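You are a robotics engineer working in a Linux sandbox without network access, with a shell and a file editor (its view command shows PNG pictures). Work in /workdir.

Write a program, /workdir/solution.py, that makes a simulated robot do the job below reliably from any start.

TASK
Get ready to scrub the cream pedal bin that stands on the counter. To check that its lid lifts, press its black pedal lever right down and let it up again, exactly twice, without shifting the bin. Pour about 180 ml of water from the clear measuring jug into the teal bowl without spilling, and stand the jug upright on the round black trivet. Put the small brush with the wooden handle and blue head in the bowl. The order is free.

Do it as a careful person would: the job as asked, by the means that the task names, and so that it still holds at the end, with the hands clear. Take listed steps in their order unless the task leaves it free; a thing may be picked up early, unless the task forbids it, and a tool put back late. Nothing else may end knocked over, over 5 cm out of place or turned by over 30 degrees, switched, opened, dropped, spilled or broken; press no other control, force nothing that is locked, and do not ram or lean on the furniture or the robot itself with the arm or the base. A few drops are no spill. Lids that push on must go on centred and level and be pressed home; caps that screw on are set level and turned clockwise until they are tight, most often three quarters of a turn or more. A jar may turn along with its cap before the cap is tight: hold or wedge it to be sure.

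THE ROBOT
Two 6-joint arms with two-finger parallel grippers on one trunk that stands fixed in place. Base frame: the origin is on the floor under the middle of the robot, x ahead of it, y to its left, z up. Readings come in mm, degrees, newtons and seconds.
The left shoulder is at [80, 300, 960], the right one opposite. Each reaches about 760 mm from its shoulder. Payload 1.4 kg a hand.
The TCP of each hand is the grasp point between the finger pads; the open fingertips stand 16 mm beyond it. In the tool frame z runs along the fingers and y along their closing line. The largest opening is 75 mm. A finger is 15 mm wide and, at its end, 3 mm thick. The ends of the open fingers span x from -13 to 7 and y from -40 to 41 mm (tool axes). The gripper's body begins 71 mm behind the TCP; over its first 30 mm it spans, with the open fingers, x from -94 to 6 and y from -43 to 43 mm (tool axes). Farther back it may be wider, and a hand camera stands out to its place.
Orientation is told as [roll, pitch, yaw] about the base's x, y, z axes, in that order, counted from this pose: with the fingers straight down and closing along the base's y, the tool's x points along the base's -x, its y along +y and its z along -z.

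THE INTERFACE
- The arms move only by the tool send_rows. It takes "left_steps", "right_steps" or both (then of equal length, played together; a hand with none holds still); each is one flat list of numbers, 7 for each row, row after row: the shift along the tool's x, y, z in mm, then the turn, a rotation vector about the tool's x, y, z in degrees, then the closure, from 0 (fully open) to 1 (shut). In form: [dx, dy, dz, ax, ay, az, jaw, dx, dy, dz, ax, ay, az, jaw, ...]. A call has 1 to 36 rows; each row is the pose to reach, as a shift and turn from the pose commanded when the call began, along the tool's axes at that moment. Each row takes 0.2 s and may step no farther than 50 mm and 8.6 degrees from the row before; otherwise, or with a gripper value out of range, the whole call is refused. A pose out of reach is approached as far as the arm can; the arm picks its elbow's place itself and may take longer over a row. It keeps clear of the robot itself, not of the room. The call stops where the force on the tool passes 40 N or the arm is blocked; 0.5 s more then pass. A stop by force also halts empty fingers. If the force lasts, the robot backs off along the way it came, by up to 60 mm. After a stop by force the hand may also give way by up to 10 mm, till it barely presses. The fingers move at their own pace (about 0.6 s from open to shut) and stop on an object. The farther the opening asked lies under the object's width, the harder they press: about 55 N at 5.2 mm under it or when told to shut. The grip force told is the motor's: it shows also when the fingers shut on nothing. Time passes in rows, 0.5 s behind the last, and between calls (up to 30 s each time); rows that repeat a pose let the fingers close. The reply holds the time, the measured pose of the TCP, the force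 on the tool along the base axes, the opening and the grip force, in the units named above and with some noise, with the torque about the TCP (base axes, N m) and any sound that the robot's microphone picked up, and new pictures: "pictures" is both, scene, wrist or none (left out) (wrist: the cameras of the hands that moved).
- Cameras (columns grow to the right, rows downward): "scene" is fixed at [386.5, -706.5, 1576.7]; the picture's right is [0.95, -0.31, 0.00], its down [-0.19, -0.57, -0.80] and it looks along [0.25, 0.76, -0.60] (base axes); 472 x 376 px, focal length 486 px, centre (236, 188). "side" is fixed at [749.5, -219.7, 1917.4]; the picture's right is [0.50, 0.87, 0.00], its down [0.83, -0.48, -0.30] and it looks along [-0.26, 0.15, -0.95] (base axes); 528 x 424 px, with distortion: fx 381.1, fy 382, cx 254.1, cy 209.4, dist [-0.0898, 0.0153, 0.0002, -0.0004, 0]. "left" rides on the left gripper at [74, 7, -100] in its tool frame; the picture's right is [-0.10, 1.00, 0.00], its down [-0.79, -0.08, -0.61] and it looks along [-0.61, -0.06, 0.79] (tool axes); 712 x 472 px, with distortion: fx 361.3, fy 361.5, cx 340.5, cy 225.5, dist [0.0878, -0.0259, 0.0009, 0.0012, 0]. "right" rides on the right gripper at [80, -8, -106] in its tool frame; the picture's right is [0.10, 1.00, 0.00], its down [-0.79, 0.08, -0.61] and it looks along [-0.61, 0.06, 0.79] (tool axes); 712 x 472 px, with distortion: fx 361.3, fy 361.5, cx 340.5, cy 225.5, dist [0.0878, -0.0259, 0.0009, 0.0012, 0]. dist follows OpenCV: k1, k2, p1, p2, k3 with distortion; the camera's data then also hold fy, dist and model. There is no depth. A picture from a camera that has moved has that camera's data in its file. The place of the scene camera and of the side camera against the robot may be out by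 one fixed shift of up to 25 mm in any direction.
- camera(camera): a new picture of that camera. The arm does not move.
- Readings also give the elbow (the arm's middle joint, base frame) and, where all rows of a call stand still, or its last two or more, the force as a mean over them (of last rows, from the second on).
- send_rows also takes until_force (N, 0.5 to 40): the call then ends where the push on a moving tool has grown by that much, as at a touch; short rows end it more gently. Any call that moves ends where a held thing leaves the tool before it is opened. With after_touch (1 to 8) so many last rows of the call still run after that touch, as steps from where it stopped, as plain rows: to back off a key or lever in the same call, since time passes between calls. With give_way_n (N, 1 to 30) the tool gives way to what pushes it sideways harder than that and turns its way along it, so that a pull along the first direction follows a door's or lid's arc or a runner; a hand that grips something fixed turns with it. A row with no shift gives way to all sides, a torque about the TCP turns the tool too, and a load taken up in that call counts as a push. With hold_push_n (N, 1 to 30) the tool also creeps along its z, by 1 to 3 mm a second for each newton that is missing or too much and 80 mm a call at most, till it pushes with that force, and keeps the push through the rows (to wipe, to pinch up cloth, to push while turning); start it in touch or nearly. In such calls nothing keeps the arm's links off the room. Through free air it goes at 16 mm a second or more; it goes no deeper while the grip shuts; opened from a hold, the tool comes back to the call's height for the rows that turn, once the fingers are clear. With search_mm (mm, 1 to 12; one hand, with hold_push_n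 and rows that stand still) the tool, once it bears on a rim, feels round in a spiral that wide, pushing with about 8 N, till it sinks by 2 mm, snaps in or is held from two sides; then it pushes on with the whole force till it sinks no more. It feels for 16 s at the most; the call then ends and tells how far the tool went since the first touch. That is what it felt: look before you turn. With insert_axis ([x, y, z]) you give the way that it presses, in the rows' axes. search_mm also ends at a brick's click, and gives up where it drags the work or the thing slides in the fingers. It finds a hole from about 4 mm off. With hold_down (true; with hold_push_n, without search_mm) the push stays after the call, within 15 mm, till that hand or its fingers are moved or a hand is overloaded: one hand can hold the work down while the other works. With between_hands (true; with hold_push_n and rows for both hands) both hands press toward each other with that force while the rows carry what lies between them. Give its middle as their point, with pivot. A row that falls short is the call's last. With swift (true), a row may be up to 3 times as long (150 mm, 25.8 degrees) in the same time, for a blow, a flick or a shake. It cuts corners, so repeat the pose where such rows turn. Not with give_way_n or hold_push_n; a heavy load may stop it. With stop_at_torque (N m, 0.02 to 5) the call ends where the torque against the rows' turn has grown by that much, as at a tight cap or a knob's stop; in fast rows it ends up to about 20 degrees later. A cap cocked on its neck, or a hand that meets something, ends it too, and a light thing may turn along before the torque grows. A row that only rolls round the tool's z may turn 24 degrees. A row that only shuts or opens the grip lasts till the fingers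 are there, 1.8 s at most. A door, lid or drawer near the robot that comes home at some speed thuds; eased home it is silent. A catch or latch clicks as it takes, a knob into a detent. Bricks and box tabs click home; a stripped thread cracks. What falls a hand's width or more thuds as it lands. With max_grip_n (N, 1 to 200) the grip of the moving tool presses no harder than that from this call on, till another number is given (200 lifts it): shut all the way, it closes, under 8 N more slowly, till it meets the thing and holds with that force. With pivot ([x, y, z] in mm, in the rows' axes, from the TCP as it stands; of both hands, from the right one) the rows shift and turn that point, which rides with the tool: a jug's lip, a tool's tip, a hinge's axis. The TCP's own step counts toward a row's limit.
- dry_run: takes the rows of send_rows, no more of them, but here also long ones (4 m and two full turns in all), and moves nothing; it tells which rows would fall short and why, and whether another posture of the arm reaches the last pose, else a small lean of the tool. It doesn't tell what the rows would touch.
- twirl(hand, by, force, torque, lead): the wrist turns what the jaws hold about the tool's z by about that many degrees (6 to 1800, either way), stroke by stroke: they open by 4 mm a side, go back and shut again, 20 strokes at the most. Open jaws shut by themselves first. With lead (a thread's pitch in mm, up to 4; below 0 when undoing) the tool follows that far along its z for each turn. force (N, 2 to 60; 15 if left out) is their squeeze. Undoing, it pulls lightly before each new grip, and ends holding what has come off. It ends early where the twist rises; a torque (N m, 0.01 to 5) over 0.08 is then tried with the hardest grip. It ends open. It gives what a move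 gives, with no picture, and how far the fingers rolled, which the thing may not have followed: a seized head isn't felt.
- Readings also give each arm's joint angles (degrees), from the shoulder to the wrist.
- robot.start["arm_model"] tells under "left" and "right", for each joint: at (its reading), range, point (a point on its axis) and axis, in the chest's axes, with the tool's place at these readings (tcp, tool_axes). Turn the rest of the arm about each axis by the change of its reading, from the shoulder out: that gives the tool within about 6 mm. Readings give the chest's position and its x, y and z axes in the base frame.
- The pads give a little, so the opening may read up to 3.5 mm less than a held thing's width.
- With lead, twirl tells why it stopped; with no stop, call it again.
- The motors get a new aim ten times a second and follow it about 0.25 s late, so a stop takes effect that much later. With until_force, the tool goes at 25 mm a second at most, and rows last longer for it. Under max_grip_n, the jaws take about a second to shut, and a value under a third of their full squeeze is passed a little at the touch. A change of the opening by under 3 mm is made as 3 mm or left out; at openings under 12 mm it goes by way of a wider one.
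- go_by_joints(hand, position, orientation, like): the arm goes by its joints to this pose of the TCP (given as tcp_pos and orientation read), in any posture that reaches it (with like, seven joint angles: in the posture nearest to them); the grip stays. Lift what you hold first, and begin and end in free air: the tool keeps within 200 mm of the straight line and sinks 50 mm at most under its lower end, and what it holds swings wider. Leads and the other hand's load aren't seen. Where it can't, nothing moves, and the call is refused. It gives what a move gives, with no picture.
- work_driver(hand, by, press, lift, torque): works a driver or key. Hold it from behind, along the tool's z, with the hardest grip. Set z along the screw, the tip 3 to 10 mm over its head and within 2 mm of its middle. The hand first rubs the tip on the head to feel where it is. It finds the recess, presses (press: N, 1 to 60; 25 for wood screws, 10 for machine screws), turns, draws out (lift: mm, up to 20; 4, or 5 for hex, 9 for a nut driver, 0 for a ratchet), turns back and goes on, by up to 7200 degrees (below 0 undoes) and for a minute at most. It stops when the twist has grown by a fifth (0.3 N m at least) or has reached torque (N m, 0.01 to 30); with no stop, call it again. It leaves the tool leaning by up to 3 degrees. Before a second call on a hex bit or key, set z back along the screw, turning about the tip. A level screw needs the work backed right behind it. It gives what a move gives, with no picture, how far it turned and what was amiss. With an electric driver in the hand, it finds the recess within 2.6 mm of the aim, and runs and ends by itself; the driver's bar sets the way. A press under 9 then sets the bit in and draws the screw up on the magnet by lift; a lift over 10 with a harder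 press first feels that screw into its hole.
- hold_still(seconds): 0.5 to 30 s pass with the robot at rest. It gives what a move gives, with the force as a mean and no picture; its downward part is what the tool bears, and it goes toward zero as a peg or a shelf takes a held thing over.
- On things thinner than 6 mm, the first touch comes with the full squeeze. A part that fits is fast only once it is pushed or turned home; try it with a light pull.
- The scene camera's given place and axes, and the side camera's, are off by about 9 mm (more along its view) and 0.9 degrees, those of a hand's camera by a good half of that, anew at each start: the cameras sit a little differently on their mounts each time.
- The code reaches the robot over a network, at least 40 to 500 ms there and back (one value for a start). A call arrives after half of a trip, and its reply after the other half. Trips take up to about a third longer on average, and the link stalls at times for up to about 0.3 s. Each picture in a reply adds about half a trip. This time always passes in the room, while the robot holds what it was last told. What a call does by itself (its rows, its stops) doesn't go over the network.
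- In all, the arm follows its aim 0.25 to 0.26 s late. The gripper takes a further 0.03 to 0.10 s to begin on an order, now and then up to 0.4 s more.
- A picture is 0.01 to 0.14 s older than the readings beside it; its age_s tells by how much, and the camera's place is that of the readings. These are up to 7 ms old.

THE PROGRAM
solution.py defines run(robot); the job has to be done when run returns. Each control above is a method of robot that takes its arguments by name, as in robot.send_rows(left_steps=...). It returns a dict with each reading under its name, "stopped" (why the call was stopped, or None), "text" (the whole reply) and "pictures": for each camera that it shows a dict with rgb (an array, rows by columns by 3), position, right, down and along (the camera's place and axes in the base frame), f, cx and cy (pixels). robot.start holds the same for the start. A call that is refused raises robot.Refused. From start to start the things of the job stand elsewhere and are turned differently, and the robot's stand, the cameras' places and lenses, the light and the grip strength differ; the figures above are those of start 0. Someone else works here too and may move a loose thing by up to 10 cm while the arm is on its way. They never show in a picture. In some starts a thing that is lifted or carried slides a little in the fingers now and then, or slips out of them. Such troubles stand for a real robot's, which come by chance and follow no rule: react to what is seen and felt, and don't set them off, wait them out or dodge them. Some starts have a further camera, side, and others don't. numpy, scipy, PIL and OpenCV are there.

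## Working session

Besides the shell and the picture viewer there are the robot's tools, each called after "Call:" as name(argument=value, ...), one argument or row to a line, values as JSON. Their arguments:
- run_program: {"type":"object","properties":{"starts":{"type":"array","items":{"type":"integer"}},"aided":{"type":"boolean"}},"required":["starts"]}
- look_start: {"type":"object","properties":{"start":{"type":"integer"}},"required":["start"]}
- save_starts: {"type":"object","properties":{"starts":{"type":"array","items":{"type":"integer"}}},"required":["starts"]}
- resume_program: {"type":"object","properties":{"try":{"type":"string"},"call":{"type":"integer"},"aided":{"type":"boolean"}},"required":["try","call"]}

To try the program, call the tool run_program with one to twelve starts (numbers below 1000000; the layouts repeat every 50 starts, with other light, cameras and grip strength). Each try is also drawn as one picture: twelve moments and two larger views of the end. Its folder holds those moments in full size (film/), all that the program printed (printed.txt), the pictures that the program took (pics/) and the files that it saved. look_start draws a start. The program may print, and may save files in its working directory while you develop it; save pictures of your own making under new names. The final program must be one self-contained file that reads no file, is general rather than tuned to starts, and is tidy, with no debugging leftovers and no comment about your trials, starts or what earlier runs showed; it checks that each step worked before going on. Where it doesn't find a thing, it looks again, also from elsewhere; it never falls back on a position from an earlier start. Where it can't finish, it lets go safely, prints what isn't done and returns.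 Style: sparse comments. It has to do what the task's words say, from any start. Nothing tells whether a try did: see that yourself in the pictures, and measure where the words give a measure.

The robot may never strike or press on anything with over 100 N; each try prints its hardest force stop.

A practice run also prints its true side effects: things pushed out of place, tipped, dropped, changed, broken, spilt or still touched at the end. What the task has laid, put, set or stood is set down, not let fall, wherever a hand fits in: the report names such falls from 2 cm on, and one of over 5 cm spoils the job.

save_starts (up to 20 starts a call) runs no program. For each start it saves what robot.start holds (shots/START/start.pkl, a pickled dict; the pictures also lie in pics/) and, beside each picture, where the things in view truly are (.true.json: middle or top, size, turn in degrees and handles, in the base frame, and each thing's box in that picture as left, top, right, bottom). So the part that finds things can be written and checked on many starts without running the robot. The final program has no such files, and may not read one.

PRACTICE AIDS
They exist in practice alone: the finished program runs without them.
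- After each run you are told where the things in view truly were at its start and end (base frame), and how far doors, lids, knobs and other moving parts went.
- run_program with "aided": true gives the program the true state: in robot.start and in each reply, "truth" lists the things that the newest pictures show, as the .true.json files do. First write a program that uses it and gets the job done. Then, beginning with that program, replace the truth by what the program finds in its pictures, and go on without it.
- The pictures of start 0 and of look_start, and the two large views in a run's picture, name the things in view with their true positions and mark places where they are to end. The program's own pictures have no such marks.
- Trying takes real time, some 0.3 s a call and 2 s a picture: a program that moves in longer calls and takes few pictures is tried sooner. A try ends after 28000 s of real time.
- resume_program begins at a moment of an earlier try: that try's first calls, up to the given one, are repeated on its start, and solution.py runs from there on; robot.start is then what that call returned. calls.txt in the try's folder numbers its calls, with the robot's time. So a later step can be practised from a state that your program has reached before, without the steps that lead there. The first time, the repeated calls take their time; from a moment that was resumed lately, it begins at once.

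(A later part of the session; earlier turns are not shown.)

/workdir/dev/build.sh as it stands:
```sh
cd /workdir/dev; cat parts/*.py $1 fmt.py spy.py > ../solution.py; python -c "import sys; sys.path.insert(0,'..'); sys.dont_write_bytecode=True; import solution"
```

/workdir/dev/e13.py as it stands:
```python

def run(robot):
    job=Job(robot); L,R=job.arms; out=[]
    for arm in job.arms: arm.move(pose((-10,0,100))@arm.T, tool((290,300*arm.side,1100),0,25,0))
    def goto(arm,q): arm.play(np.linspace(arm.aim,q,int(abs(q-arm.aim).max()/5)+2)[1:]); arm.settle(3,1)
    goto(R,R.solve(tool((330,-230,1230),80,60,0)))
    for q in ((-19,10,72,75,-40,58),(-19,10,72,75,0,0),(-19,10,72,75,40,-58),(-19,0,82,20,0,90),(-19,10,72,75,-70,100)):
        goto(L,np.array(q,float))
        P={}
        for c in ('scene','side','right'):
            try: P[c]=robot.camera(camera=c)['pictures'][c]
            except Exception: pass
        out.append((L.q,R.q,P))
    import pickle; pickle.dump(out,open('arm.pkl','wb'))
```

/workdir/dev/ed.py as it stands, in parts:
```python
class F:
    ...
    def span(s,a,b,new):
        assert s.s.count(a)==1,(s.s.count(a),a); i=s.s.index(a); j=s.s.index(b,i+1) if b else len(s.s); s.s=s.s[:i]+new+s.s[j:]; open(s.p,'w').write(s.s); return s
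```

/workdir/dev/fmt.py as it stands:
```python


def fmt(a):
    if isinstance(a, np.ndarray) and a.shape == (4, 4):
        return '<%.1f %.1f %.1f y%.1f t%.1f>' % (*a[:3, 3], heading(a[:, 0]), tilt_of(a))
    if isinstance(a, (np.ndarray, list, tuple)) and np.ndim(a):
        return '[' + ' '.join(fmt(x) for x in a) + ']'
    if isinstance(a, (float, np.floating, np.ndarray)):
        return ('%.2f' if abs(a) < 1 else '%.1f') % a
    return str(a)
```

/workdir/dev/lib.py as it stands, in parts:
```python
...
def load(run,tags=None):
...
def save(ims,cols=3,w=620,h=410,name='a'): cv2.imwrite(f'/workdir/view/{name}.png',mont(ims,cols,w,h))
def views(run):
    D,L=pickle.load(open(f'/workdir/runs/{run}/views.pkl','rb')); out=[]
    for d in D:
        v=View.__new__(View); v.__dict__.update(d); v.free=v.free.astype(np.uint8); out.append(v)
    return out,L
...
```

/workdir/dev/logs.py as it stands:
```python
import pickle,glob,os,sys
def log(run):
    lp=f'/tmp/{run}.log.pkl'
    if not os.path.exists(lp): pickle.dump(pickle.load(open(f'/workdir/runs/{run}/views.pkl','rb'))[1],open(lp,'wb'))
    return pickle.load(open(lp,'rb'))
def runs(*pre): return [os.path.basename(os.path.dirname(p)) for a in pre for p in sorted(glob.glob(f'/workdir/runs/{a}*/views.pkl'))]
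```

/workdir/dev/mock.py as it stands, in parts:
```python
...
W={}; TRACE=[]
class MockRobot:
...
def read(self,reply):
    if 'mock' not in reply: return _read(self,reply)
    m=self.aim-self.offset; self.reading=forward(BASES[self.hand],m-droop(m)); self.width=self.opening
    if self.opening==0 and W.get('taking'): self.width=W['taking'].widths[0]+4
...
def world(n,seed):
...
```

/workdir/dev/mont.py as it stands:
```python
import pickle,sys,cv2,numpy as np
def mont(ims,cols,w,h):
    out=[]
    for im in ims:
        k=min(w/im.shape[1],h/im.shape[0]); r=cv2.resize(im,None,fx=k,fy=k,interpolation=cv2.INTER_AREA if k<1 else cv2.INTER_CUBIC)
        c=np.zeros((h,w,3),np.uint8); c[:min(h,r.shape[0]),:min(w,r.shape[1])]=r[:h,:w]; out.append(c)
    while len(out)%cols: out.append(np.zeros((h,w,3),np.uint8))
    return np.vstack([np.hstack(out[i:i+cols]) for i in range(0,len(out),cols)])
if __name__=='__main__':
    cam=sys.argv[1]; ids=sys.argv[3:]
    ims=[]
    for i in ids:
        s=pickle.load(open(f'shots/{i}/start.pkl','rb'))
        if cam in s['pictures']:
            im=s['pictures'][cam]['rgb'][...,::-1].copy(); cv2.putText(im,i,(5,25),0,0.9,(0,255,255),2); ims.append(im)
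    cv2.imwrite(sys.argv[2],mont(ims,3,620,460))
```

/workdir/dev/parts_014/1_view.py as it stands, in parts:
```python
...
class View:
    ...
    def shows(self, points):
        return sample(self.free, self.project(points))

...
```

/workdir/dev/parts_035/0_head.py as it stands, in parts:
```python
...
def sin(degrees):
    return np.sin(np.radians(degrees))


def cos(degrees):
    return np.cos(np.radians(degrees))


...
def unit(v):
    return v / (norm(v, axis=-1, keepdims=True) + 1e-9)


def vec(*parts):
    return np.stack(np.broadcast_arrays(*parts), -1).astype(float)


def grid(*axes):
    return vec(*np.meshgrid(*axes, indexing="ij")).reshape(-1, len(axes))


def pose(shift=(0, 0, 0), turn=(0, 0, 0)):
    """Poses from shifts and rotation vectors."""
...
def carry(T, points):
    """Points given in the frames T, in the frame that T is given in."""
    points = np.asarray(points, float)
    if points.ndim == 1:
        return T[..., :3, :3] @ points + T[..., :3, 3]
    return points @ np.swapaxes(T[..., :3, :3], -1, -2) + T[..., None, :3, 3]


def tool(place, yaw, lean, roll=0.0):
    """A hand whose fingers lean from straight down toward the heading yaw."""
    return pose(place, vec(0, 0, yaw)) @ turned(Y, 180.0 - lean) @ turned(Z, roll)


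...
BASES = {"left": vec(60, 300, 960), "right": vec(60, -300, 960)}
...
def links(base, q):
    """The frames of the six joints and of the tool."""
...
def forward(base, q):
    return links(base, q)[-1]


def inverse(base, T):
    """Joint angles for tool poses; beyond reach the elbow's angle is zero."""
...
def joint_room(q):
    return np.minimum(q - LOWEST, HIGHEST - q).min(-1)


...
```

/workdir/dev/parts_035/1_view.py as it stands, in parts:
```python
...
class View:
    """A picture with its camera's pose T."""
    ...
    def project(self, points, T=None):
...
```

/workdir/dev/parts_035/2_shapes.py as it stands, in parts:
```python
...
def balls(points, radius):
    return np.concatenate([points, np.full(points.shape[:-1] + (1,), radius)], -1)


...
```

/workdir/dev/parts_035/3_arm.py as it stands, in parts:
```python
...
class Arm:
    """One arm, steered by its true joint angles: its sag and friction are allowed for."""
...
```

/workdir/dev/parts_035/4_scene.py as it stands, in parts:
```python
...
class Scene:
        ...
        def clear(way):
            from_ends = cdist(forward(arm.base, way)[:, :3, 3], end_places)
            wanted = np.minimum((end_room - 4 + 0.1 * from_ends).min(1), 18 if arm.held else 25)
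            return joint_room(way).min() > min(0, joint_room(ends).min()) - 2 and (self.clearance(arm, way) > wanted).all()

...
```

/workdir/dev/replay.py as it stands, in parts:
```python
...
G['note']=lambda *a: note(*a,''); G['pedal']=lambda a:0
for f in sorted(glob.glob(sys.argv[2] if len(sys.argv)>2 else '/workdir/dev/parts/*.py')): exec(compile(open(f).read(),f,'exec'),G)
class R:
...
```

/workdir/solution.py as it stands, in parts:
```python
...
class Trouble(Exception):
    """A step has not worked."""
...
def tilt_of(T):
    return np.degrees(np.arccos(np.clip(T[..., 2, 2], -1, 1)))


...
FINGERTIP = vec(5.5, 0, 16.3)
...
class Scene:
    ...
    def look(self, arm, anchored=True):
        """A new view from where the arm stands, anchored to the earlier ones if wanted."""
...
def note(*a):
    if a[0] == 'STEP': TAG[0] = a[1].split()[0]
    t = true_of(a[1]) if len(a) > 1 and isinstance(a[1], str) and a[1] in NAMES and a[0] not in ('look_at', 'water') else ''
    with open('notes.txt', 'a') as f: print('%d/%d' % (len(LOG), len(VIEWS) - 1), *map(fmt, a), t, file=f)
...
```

Call:
run_program(
  starts=[1],
  aided=true,
)

```text
start 1: the program crashed; ended at 8 s after 4 calls; force stops 0; side effects: none; picture: runs/036_start1/film.png
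truly, at the start (base frame, mm): pedal middle [570.0, 250.0, 954.0], turned to -0.0 degrees (shut 0.0, open 6.0); measuring jug middle [730.0, -165.0, 987.0], turned -90.0 degrees; teal bowl middle [630.0, 30.0, 949.0], turned -90.0 degrees; trivet top [551.0, -228.0, 933.0], turned -89.0 degrees; pastry brush middle [550.0, -48.0, 921.0], turned 0.0 degrees; trivet middle [551.0, -228.0, 924.0], turned -89.0 degrees; pedal bin middle [720.0, 250.0, 1087.0], turned -90.0 degrees; mushroom gills middle [571.0, -524.0, 940.0], turned -90.0 degrees; mushroom gills middle [563.0, -534.0, 940.0], turned -90.0 degrees; mushroom gills middle [590.0, -521.0, 940.0], turned -90.0 degrees; mushroom gills middle [562.0, -556.0, 940.0], turned -90.0 degrees; front right burner knob middle [574.0, 620.0, 848.0], turned to 0.0 degrees (shut 0.0, open 190.0); mushroom gills middle [609.0, -524.0, 940.0], turned -90.0 degrees; mushroom gills middle [566.0, -572.0, 940.0], turned -90.0 degrees; portobello mushroom middle [590.0, -550.0, 933.0], turned -90.0 degrees; mushroom stem middle [590.0, -550.0, 951.0], turned -90.0 degrees
truly, at the end (base frame, mm): pedal middle [570.0, 250.0, 954.0], turned to -0.0 degrees (shut 0.0, open 6.0); measuring jug middle [730.0, -165.0, 987.0], turned -90.0 degrees; teal bowl middle [630.0, 30.0, 949.0], turned -90.0 degrees; trivet top [551.0, -228.0, 933.0], turned -89.0 degrees; pastry brush middle [550.0, -48.0, 921.0], turned 0.0 degrees; trivet middle [551.0, -228.0, 924.0], turned -89.0 degrees; mushroom gills middle [563.0, -534.0, 940.0], turned -90.0 degrees; mushroom gills middle [571.0, -524.0, 940.0], turned -90.0 degrees; mushroom gills middle [562.0, -556.0, 940.0], turned -90.0 degrees; mushroom gills middle [590.0, -521.0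, 940.0], turned -90.0 degrees; mushroom stem middle [590.0, -550.0, 951.0], turned -90.0 degrees; mushroom gills middle [566.0, -572.0, 940.0], turned -90.0 degrees; mushroom gills middle [609.0, -524.0, 940.0], turned -90.0 degrees; portobello mushroom middle [590.0, -550.0, 933.0], turned -90.0 degrees; pedal bin middle [720.0, 250.0, 1087.0], turned -90.0 degrees; mushroom gills middle [578.0, -578.0, 940.0], turned -90.0 degrees
truly, parts that move: pedal turns from 0 (shut) to 6 (open) degrees: -0 at the start, -0 to -0 on the way, -0 at the end; front right burner knob turns from 0 (shut) to 190 (open) degrees: 0 at the start, 0 to 0 on the way, 0 at the end
Traceback (most recent call last):
  File "solution.py", line 1697, in run
    try: _run(Spy(robot))
         ~~~~^^^^^^^^^^^^
  File "solution.py", line 1637, in run
    goto(R,R.solve(tool((330,-230,1230),80,60,0)))
    ~~~~^^^^^^^^^^^^^^^^^^^^^^^^^^^^^^^^^^^^^^^^^^
  File "solution.py", line 1636, in goto
    def goto(arm,q): arm.play(np.linspace(arm.aim,q,int(abs(q-arm.aim).max()/5)+2)[1:]); arm.settle(3,1)
                     ~~~~~~~~^^^^^^^^^^^^^^^^^^^^^^^^^^^^^^^^^^^^^^^^^^^^^^^^^^^^^^^^^^
  File "solution.py", line 1682, in _pl
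    try: _play(self, way, push)
         ~~~~~^^^^^^^^^^^^^^^^^
  File "solution.py", line 880, in play
    self.send(*poses, poses[-1])
    ~~~~~~~~~^^^^^^^^^^^^^^^^^^^
  File "solution.py", line 889, in send
    self.arrive(part[-1], self.robot.send_rows(**{self.hand + "_steps": rows.ravel().tolist()}))
    ~~~~~~~~~~~^^^^^^^^^^^^^^^^^^^^^^^^^^^^^^^^^^^^^^^^^^^^^^^^^^^^^^^^^^^^^^^^^^^^^^^^^^^^^^^^^
  File "solution.py", line 909, in arrive
    raise Trouble(reply["stopped"] or f"the {self.hand} arm fell short")
<run_path>.Trouble: the right arm fell short
```

```bash
cd /workdir/dev && cat > t72.py <<'E'
from lib import *
from logs import runs
out=[]
for run in runs('034','035','032'):
    V,L=views(run)
    for i,v in enumerate(V):
        if i<10: continue
        o=[k for n,k,r in L[:v.n] if 'q' in k and k['hand']!=v.hand][-1]
        F=links(o['base'],o['q']); w=F[4][:3,3]; P=np.array([w,carry(F[4],(-70,0,0)),carry(F[4],(0,0,-50)),carry(F[4],(0,0,70))])
        if v.shows(P).min()>0 and carry(inv(v.T),w)[2]>50: out.append((run,i,o['q'],o['base'],v,norm(w-v.eye))); print(len(out)-1,run,i,o['q'][3:],round(norm(w-v.eye)),unit(carry(inv(F[3]),v.eye)-74*Z))
pickle.dump(out,open('/tmp/armviews.pkl','wb'))
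E
python t72.py | tail -30; head -5 ../runs/035_start174/calls.txt | cut -c1-200; ls ../runs/035_start174/ ../runs/035_start174/pics | head -14
```

```text
1 2.9 s send_rows
2 5.8 s send_rows
3 6.9 s send_rows
4 7.1 s camera
5 9.8 s send_rows
../runs/035_start174/:
calls.txt
film
film.png
notes.txt
pics
printed.txt
solution.py
views.pkl

../runs/035_start174/pics:
000_left.json
000_left.png
000_right.json
```

```bash
cd /workdir/dev && python - <<'E'
from lib import *
for p,y,l in (((400,-130,1130),70,55),((380,-130,1120),60,55),((420,-130,1130),80,55),((430,-120,1150),70,50)): q=inverse(BASES['right'],tool(p,y,l)); print(q,joint_room(q))
for q in ((-19,10,72,75,-40,58),(-19,10,72,75,0,0),(-19,10,72,75,40,-58),(-19,-10,92,40,0,90),(-19,10,72,75,-20,100)): print(fmt(forward(BASES['left'],np.array(q,float))),links(BASES['left'],np.array(q,float))[4][:3,3])
E
cd ..; sed -i 's/tool((330,-230,1230),80,60,0)/tool((400,-150,1130),70,55,0)/; s/(-19,0,82,20,0,90),(-19,10,72,75,-70,100)/(-19,-10,92,40,0,90),(-19,10,72,75,-20,100)/' dev/e13.py; sh dev/build.sh e13.py; ls shots/0/pics shots/1/pics | tr '\n' ' '
```

```text
[ 12.2   2.4  65.1  75.2  43.9 -42.3] 21.827673738576195
[ 15.6  -8.   79.1  63.3  35.  -29.3] 33.658672095315566
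[ 10.1  14.9  48.6  90.4  50.3 -57.5] 6.585589299017585
[ 14.5  16.5  40.1  89.4  39.2 -43.1] 7.614584675934893
<395.9 101.3 1038.6 y93.9 t134.8> [ 385.7  187.8 1187. ]
<409.1 179.8 1016.7 y161.0 t157.0> [ 385.7  187.8 1187. ]
<447.0 249.8 1038.6 y-131.9 t134.8> [ 385.7  187.8 1187. ]
<478.7 202.1 1127.7 y71.0 t122.0> [ 331.   206.7 1215.9]
<450.2 148.3 1032.4 y53.5 t149.9> [ 385.7  187.8 1187. ]
shots/0/pics: 000_left.json 000_left.png 000_left.true.json 000_right.json 000_right.png 000_right.true.json 000_scene.json 000_scene.png 000_scene.true.json 000_side.json 000_side.png 000_side.true.json  shots/1/pics: 000_left.json 000_left.png 000_left.true.json 000_right.json 000_right.png 000_right.true.json 000_scene.json 000_scene.png 000_scene.true.json 000_side.json 000_side.png 000_side.true.json 
```

Call:
run_program(
  starts=[1],
  aided=true,
)

```text
start 1: the program ran to its end; ended at 33 s after 24 calls; force stops 0; side effects: none; picture: runs/037_start1/film.png
truly, at the start (base frame, mm): pedal middle [570.0, 250.0, 954.0], turned to -0.0 degrees (shut 0.0, open 6.0); measuring jug middle [730.0, -165.0, 987.0], turned -90.0 degrees; teal bowl middle [630.0, 30.0, 949.0], turned -90.0 degrees; trivet top [551.0, -228.0, 933.0], turned -89.0 degrees; pastry brush middle [550.0, -48.0, 921.0], turned 0.0 degrees; trivet middle [551.0, -228.0, 924.0], turned -89.0 degrees; pedal bin middle [720.0, 250.0, 1087.0], turned -90.0 degrees; mushroom gills middle [571.0, -524.0, 940.0], turned -90.0 degrees; mushroom gills middle [563.0, -534.0, 940.0], turned -90.0 degrees; mushroom gills middle [590.0, -521.0, 940.0], turned -90.0 degrees; mushroom gills middle [562.0, -556.0, 940.0], turned -90.0 degrees; front right burner knob middle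 [574.0, 620.0, 848.0], turned to 0.0 degrees (shut 0.0, open 190.0); mushroom gills middle [609.0, -524.0, 940.0], turned -90.0 degrees; mushroom gills middle [566.0, -572.0, 940.0], turned -90.0 degrees; portobello mushroom middle [590.0, -550.0, 933.0], turned -90.0 degrees; mushroom stem middle [590.0, -550.0, 951.0], turned -90.0 degrees
truly, at the end (base frame, mm): pedal middle [570.0, 250.0, 954.0], turned to -0.0 degrees (shut 0.0, open 6.0); measuring jug middle [730.0, -165.0, 987.0], turned -90.0 degrees; teal bowl middle [630.0, 30.0, 949.0], turned -90.0 degrees; trivet top [551.0, -228.0, 933.0], turned -89.0 degrees; pastry brush middle [550.0, -48.0, 921.0], turned 0.0 degrees; trivet middle [551.0, -228.0, 924.0], turned -89.0 degrees; pedal bin middle [720.0, 250.0, 1087.0], turned -90.0 degrees; pedal bin lid middle [719.0, 250.0, 1278.0], turned to -0.0 degrees (shut 0.0, open 94.0); top kitchen unit drawer middle [788.0, 244.0, 790.0], slid to 0.0 (shut 0.0, open 635.0); mushroom gills middle [571.0, -524.0, 940.0], turned -90.0 degrees
truly, parts that move: pedal turns from 0 (shut) to 6 (open) degrees: -0 at the start, -0 to -0 on the way, -0 at the end; front right burner knob turns from 0 (shut) to 190 (open) degrees: 0 at the start, 0 to 0 on the way, 0 at the end; pedal bin lid turns from 0 (shut) to 94 (open) degrees: -0 at the start, -0 to -0 on the way, -0 at the end; top kitchen unit drawer slides from 0 (shut) to 635 (open) mm: 0 at the start, 0 to 0 on the way, 0 at the end
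```

```bash
cd /workdir/dev && cat > t73.py <<'E'
from lib import *
D=pickle.load(open('../runs/037_start1/arm.pkl','rb')); a=Arm.__new__(Arm); a.held=None; a.base=BASES['left']; ims=[]
def show(v,B,pts,w=420,h=330,flip=1):
    uv=v.project(pts); lo=uv.min(0); hi=uv.max(0); k=min(w/(hi-lo)[0],h/(hi-lo)[1]); c=(lo+hi)/2; k*=flip
    A=np.array([[k,0,w/2-k*c[0]],[0,k,h/2-k*c[1]]]); im=cv2.warpAffine((255*(v.rgb[...,::-1]/255)**.6).astype(np.uint8),A,(w,h),flags=cv2.INTER_CUBIC); m=np.zeros((h,w),np.uint8)
    S=unit(grid(*[(-2,-1,0,1,2)]*3))
    for b in B: cv2.fillConvexPoly(m,cv2.convexHull((v.project(b[:3]+b[3]*S)@A[:,:2].T+A[:,2]).astype(np.int32)),1)
    cv2.drawContours(im,cv2.findContours(m,cv2.RETR_LIST,1)[0],-1,(0,255,255),1); return im
for c in sys.argv[2:]:
  for i in eval(sys.argv[1]):
    q,_,P=D[i]; v=View(P[c]); B=a.balls(q); F=links(a.base,q); ctr=(F[4][:3,3]*3+F[6][:3,3])/4
    ims.append(show(v,B,ctr+165*unit(grid(*[(-1,0,1)]*3)),flip=-1 if c=='right' else 1))
save(ims,3,420,330)
E
python t73.py "(0,1,3)" right scene side
```

```text
(no output)
```

View /workdir/view/a.png

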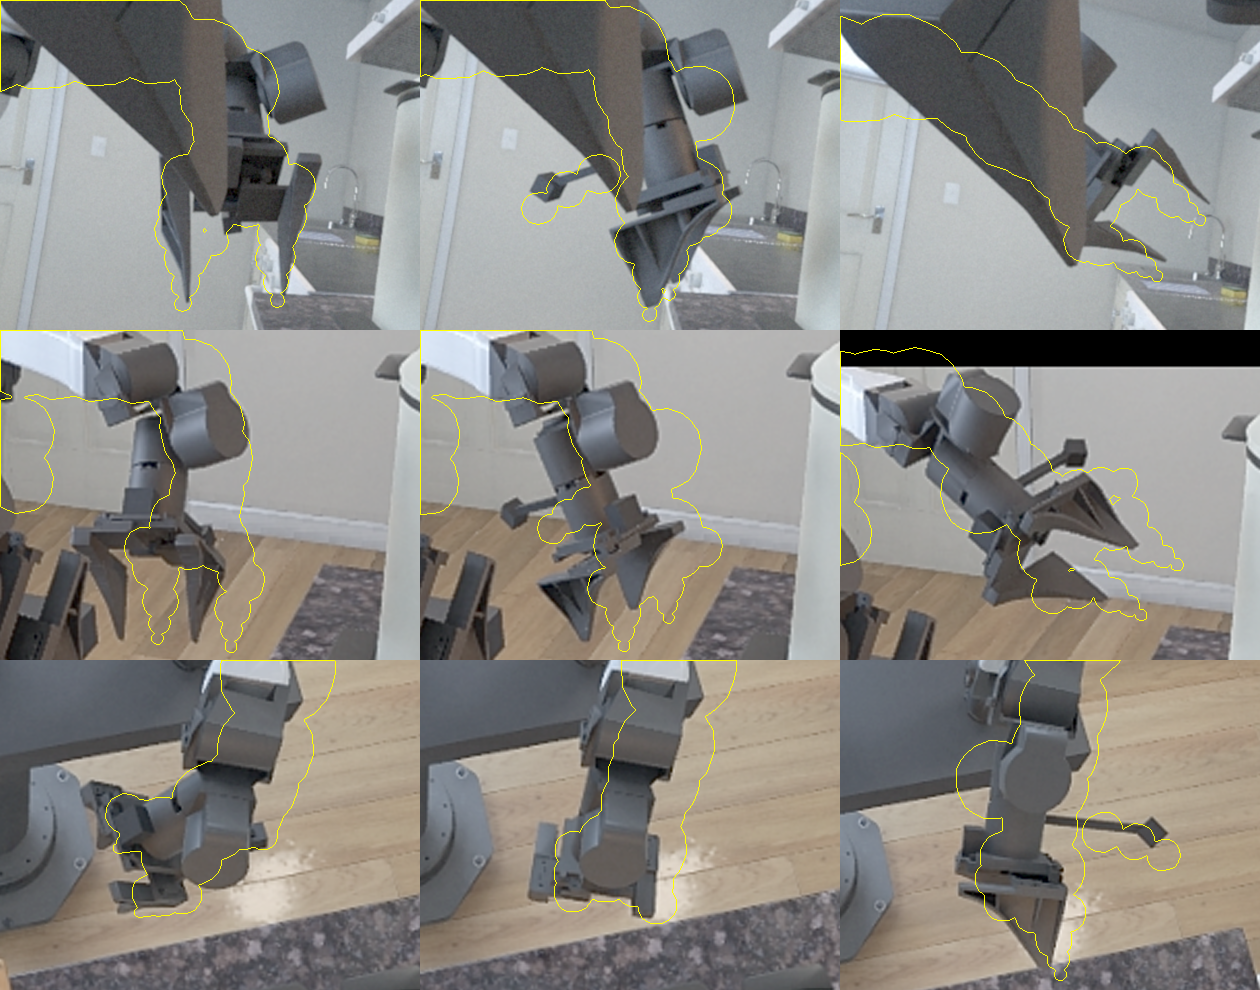

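```bash
cd /workdir && python - <<'E'
import sys; sys.path.insert(0,'/workdir/dev'); from ed import F
F(3).r("""(-44, 0, -128, 38), (-44, 0, -166, 40), (-96, 0, -166, 38),
                       (86, 0, -116, 16), (55, 0, -125, 18), (20, 0, -130, 20)], float)
""","""(-44, 0, -128, 38), (-44, 0, -166, 40), (86, 0, -116, 16), (55, 0, -125, 18), (20, 0, -130, 20)], float)
# The wrist and its jutting motor, in the frame of the fourth joint.
WRIST_BALLS = np.array([(0, 0, 0, 42), (0, 0, 40, 42), (-50, 0, 35, 36), (-72, 0, 70, 44)], float)
""").r("(wrist, balls(grid(0, 0, (0, 40)), 42)),","(wrist, WRIST_BALLS),")
F(2).r("solids = [(0, 0, 130, 350)] +","solids = [(0, 0, 130, 380)] +")
E
cd dev; sed -i 's/def show(v,B,pts,w=420,h=330,flip=1):/def show(v,B,pts,w=420,h=330,flip=1,off=0):/; s/@A\[:,:2\].T+A\[:,2\]).astype/@A[:,:2].T+A[:,2]+off).astype/; s/flip=-1 if c==.right. else 1/&,off=dict(scene=(-37,-12),side=(-22,-14),right=(2,-14))[c]/' t73.py; python t73.py "(0,2,3)" right scene side
```

```text
(no output)
```

View /workdir/view/a.png

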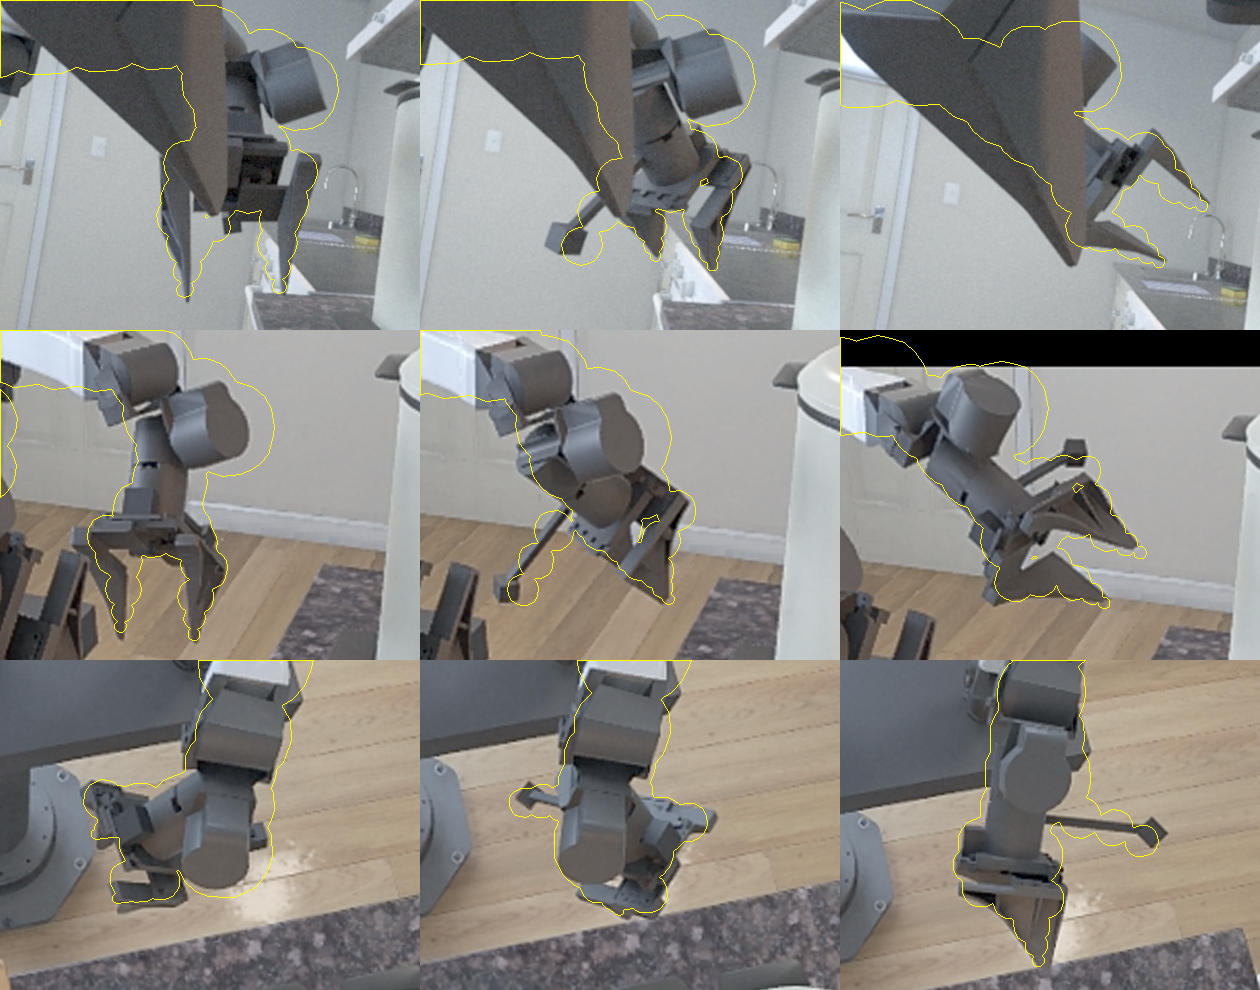

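```bash
cd /workdir && python - <<'E'
import sys; sys.path.insert(0,'/workdir/dev'); from ed import F
F(3).span("FINGER_BALLS = ","# The wrist and its","""FINGER_BALLS = np.array([(0, 1, 11, 6), (-5, 0, -4, 11), (-14, 0, -24, 18), (-11, 7, -54, 20), (-1, 15, -60, 13),
                         (-40, 6, -50, 20), (-72, 6, -58, 20)], float)
HAND_BALLS = np.vstack([balls(grid((-22, -66), (-16, 16), -88), 29), balls(grid((-4, -84), (-33, 33), -80), 14),
                        (-44, 0, -128, 38), (-44, 0, -166, 40), (88, 0, -121, 19), (55, 0, -127, 15), (20, 0, -131, 18)])
""")
E
cd dev; cat > mock3.py <<'E'
import sys
A=sys.argv; sys.argv=['x']; __name__='m'
exec(open('/workdir/dev/mock.py').read())
C=dict(jug=Jug,bowl=Bowl,trivet=Trivet,brush=Brush,bin=Bin)
sol=lambda k,T:np.array([(*carry(T,(x,y,0))[:2],rad) for x,y,rad,h in C[k].solids])
bad=0
for seed in eval(A[1]):
    r=np.random.default_rng(seed); n=int(r.integers(30)); world(n,0); name=A[2]; b=W['bowl'][:3,3]
    oth=np.concatenate([sol(k,W[k])*(vec(1,1,.7) if {k,name}=={'bowl','brush'} else 1) for k in C if k!=name])
    for i in range(9999):
        a=r.uniform(0,360); d=r.uniform(40,100)*vec(cos(a),sin(a),0); T=pose(d)@W[name]; s=sol(name,T)
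        if (cdist(s[:,:2],oth[:,:2])-s[:,2:]-oth[:,2]).min()>0 and (s[:,0]-s[:,2]).min()>b[0]-(200 if name=='brush' else 180) and (s[:,0]+s[:,2]).max()<b[0]+185: W[name]=T; break
    TRACE.clear(); out=[]; _print=print; print=lambda *a:out.append(a[0])
    try: run(MockRobot(n))
    except Exception: out.append(traceback.format_exc()[-600:])
    print=_print
    tr={l for l in TRACE if l.startswith('TROUBLE')}; bad+=bool(out)
    if out or tr or len(A)>3: print(seed,n,b[:2].astype(int),d[:2].astype(int),*sorted({l[5:48] for l in TRACE if l.startswith('take_'+name)}),*(out[:1] or tr),flush=True)
print('bad',bad)
E
(python mock3.py "range(36)" brush > /tmp/m1.txt &  python mock.py "range(30)" "[0]" a > /tmp/m2.txt; wait); cut -c1-150 /tmp/m1.txt; sed "s/take_//g; s/[][']//g; s/\.[0-9]*//g" /tmp/m2.txt | cut -c1-150
```

```text
19 17 [630  30] [ 37 -21] brush left -11.4 [-150.0 0.00 50.0] Not done: putting the brush in the bowl (the brush is out of reach)
bad 1
0 0  lay 30 38, brush right 37 -135 0 55, jug -127 -26 -135 17 {50, 21} 2s 779 shown 0 route 3  
1 0  lay -30 42, brush left 42 -135 0 55, jug -127 -26 -135 17 {50, 36} 2s 791 shown 0 route 14  
2 0  lay -30 21, brush left 21 -135 0 40, jug -127 -26 -138 17 {43, 50} 2s 778 shown 0 route 0  
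3 0  lay -30 42, brush left 42 -135 0 55, jug -124 -26 -135 17 {24, 50} 2s 765 shown 0 route 2  
4 0  lay 30 23, brush right 23 -135 0 45, jug -124 -26 -136 18 {49, 41} 3s 765 shown 0 route 2  
5 0  lay -30 42, brush left 37 -135 0 55, jug -26 -126 17 -135 {49, 34} 3s 819 shown 0 route 27  
6 0  lay -30 42, brush left 42 -135 0 55, jug -127 -26 -135 17 {50, 28} 3s 783 shown 0 route 14  
7 0  lay -30 21, brush left 21 -135 0 40, jug -127 -26 -138 17 {43, 50} 3s 777 shown 0 route 0  
8 0  lay -30 21, brush left 21 -135 0 40, jug -11 -132 32 -136 {40, 49} 4s 857 shown 0 route 21  
9 0  lay -30 21, brush left 21 -135 0 40, jug -127 -26 -138 17 {43, 50} 2s 847 shown 0 route 4  
10 0  lay -30 21, brush left 21 -135 0 40, jug -127 -26 -138 17 {43, 50} 2s 790 shown 0 route 1  
11 0  lay -20 34, brush left 34 -135 0 45, jug -128 -26 -136 17 {50, 36} 3s 787 shown 0 route 5  
12 0  lay -20 34, brush left 34 -135 0 45, jug -128 -26 -136 17 {50, 41} 3s 804 shown 0 route 10  
13 0  lay 30 38, brush right 38 -135 0 55, jug -125 -26 -135 17 {50, 36} 2s 769 shown 0 route 6  
14 0  lay -30 21, brush left 21 -135 0 40, jug -127 -26 -138 17 {43, 50} 3s 793 shown 0 route 6  
15 0  lay -30 42, brush left 38 -135 0 55, jug -127 -26 -135 17 {49, 28} 2s 805 shown 0 route 14  
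16 0  lay -30 32, brush left 32 -135 0 45, jug -125 -26 -138 17 {43, 50} 2s 821 shown 0 route 10  
17 0  lay -30 21, brush left 21 -150 0 50, jug -127 -26 -136 21 {43, 30} 2s 757 shown 0 route 2  
18 0  lay -30 21, brush left 21 -135 0 40, jug -127 -26 -138 17 {43, 50} 2s 814 shown 0 route 5  
19 0  lay -30 21, brush left 21 -135 0 40, jug -127 -26 -138 17 {43, 50} 3s 796 shown 0 route 10  
20 0  lay -30 26, brush left 26 -135 0 45, jug -127 -26 -137 17 {50, 41} 2s 765 shown 0 route 9  
21 0  lay -30 42, brush left 30 -135 0 55, jug -127 -26 -135 17 {49, 28} 2s 789 shown 0 route 6  
22 0  lay -30 21, brush left 21 -135 0 40, jug -128 -26 -138 17 {43, 50} 2s 803 shown 0 route 9  
23 0  lay -30 21, brush left 21 -135 0 40, jug -127 -26 -138 17 {43, 50} 2s 789 shown 0 route 5  
24 0  lay -30 13, brush left 12 -150 0 45, jug -125 -26 -137 17 {50, 42} 2s 746 shown 0 route 3  
25 0  lay -30 21, brush left 21 -135 0 40, jug -127 -26 -138 17 {43, 50} 2s 849 shown 0 route 6  
26 0  lay -20 45, brush left 45 -135 0 50, jug -129 -26 -135 6 {18, 50} 2s 791 shown 0 route 1  
27 0  lay -40 25, brush left 25 -135 0 40, jug -125 -26 -140 17 {43, 49} 2s 803 shown 0 route 5  
28 0  lay -30 21, brush left 21 -135 0 40, jug -127 -26 -138 17 {43, 50} 2s 847 shown 0 route 7  
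29 0  lay -30 42, brush left 42 -135 0 55, jug -126 -26 -135 17 {50, 36} 2s 754 shown 0 route 7  
```

```bash
cd /workdir && python - <<'E'
import sys; sys.path.insert(0,'/workdir/dev'); from ed import F
F(2).r("2.0 + 0.35 * side","1.75 + 0.45 * side")
F(3).r("except self.robot.Refused as e:","except self.robot.Refused:").r('note("REFUSED", e)','note("REFUSED")')
F(4).r("q[able[total.argmax()]], shown[total.argmax()].mean(), able[total.argmax()]))","q[able[total.argmax()]]))").r("_, arm, goal, shown, k = max","_, arm, goal = max").r(", arm.hand, shown, yaw[k], down[k], far[k], raised[k])",", arm.hand, _)")
F(5).r("ease, arm, stations, (along, yaw, lean)))","ease, arm, stations))").r("_, ease, arm, stations, dbg = max","_, ease, arm, stations = max").r("ease, dbg)","ease, carry(stations[-1], FINGERTIP)[0], 180 - tilt_of(stations[-1]), stations[-1][0, 2] > 0)").r("; self.look(arm, False); note(\"tilt\", \"jug\")","").r("; self.look(arm, False)\n","\n").r("""            raise Trouble(f"the bowl holds about {level:.0f} ml")
""","""            raise Trouble(f"the bowl holds about {level:.0f} ml")
        print(f"The bowl holds about {level:.0f} ml.")
""")
E
cat > dev/final.py <<'E'
import glob,re,ast,collections
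parts=[re.sub(r'(?m)^ *note\(.*\n','',open(f).read()).strip('\n') for f in sorted(glob.glob('/workdir/dev/parts/*.py'))]
s='\n\n\n'.join(parts)+'\n'; t=ast.parse(s); open('/workdir/solution.py','w').write(s)
words=collections.Counter(re.findall(r'[A-Za-z_]\w*',re.sub(r'""".*?"""|#.*?\n','',s,flags=re.S)))
names={n.name for n in ast.walk(t) if isinstance(n,(ast.FunctionDef,ast.ClassDef))}|{n.id for n in ast.walk(t) if isinstance(n,ast.Name) and isinstance(n.ctx,ast.Store)}|{n.attr for n in ast.walk(t) if isinstance(n,ast.Attribute) and isinstance(n.ctx,ast.Store)}
print('once:',[n for n in names if words[n]<2])
for f in ast.walk(t):
    if isinstance(f,ast.FunctionDef):
        st={n.id for n in ast.walk(f) if isinstance(n,ast.Name) and isinstance(n.ctx,ast.Store)}|{a.arg for a in f.args.args}; ld={n.id for n in ast.walk(f) if isinstance(n,ast.Name) and isinstance(n.ctx,ast.Load)}
        if st-ld-{'_','self'}: print('unused',f.name,st-ld-{'_','self'})
print(len(s.splitlines()),'lines; long:',[(i+1,len(l)) for i,l in enumerate(s.splitlines()) if len(l)>120], re.findall(r'note\(|truth|open\(|pickle',s))
E
python dev/final.py
```

```text
once: []
unused details {'eye'}
unused tints {'detailed', 'eye'}
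unused seat {'grasp'}
unused in_sight {'eye', 'points'}
unused tints {'detailed'}
unused tints {'detailed', 'eye'}
unused body {'eye'}
unused tints {'eye'}
unused details {'eye'}
unused tints {'detailed'}
1606 lines; long: [(396, 123), (421, 124), (438, 125), (452, 121), (562, 122), (660, 123), (671, 128), (678, 122), (742, 121), (796, 121), (900, 130), (1039, 133), (1090, 126), (1099, 123), (1156, 126), (1171, 125), (1289, 125), (1366, 125), (1374, 125), (1533, 125), (1548, 122)] []
```

```bash
cd /workdir && awk 'length>120 {print}' solution.py
```

```text
            return (abs(z - height - along * (x - np.median(x)) - across * (y - np.median(y))) < slack) & (a[:, 2] < -0.12)
        x, score = climb(lambda x: contrast(x, image, reach), x, (0.4 * reach, 0.4 * reach, 0.6 * reach, 0.3, 0.3, 0.3), 20)
    half = np.degrees(np.arccos(np.clip((r + (r2 - r) / (z2 - z) * (eye[..., 2] - z)) / norm(eye[..., :2], axis=-1), -1, 1)))
    row, column = np.nonzero(cv2.putText(np.zeros((20, 80), np.uint8), text, (2, 15), cv2.FONT_HERSHEY_SIMPLEX, 0.45, 1))
            spot = resting(climb(body_fit, start, (4, 4, 4 * leaning, 2 * leaning, 2 * leaning), 5, 40 + 40 * leaning)[0])
    HANDLE = line([(-61, 0, 133), *((-76 - 20 * sin(a), 0, 113 + 20 * cos(a)) for a in range(0, 91, 15)), (-96, 0, 34)], 6)
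    INSIDE = np.array([p for p in grid(*[np.arange(-55, 60, 10)] * 2, np.arange(7, 145, 10)) if norm(p[:2]) < 46.5 + p[2] / 12])
        return [flanks(self.OUTSIDE, eye), ring(59.6, 144.8, 24, heading(eye)), ring(47.7, 3, 12, heading(eye) - 75, 150)]
    HOLE_AND_NECK = lines(ring(3.9, 10.1, 10) - 168.8 * X, line(vec(-30.5, (-10, -4, 4, 10), (9.7, 10.5, 10.5, 9.7)), 2))
                        (-44, 0, -128, 38), (-44, 0, -166, 40), (88, 0, -121, 19), (55, 0, -127, 15), (20, 0, -131, 18)])
        return self.robot.go_by_joints(hand=self.hand, position=T[:3, 3].tolist(), orientation=angles.tolist(), like=self.posture)
        least = np.minimum(least, np.where((beside > 0) & (above > 0), np.sqrt(beside ** 2 + above ** 2), np.maximum(beside, above)))
            return np.concatenate([np.linspace(a, b, int(abs((b - a) * vec(1.4, 1.4, 1.2, 1, 1, 1)).max() / 6 / pace) + 2)[1:]
            return joint_room(way).min() > min(0, joint_room(ends).min()) - 2 and (self.clearance(arm, way) > wanted).all()
        yaw, down, far, raised = grid(np.arange(-90, 91, 10), np.arange(14, 50, 7), (0.9, 1.1, 1.35, 1.7, 2.1), (-6, 6, 17)).T
            clear = np.minimum(outside(sights, self.solids([thing])), gaps(balls(sights, 0), self.bulk(self.other(arm)))) > 0
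        arm.hold = arm.first_hold = slide(inv(arm.T) @ thing.T @ stations[-1]) @ inv(stations[-1]) @ thing.seat(stations[-1])
        return pose(self.bowl.place) @ spot[..., None, :, :] @ pose(vec(-back, 0, height), vec(0, tilts, 0)) @ pose(-Jug.LIP)
                          self.room(carry_balls(poses, Jug.skin), [self.jug, self.bowl, self.trivet, self.brush], 0).min(-1))
        hands = pose(pivot + vec(x * share, y * share, (10, 25, 50, 85)), vec(0, 0, swing * share)) @ pose(-pivot) @ arm.goal
        T, score = brush.refine(views, trials[brush.evidence(views, trials, 3.0).mean(1).argmax()], vec(2, 2, 2, 2, 1, 1))
```

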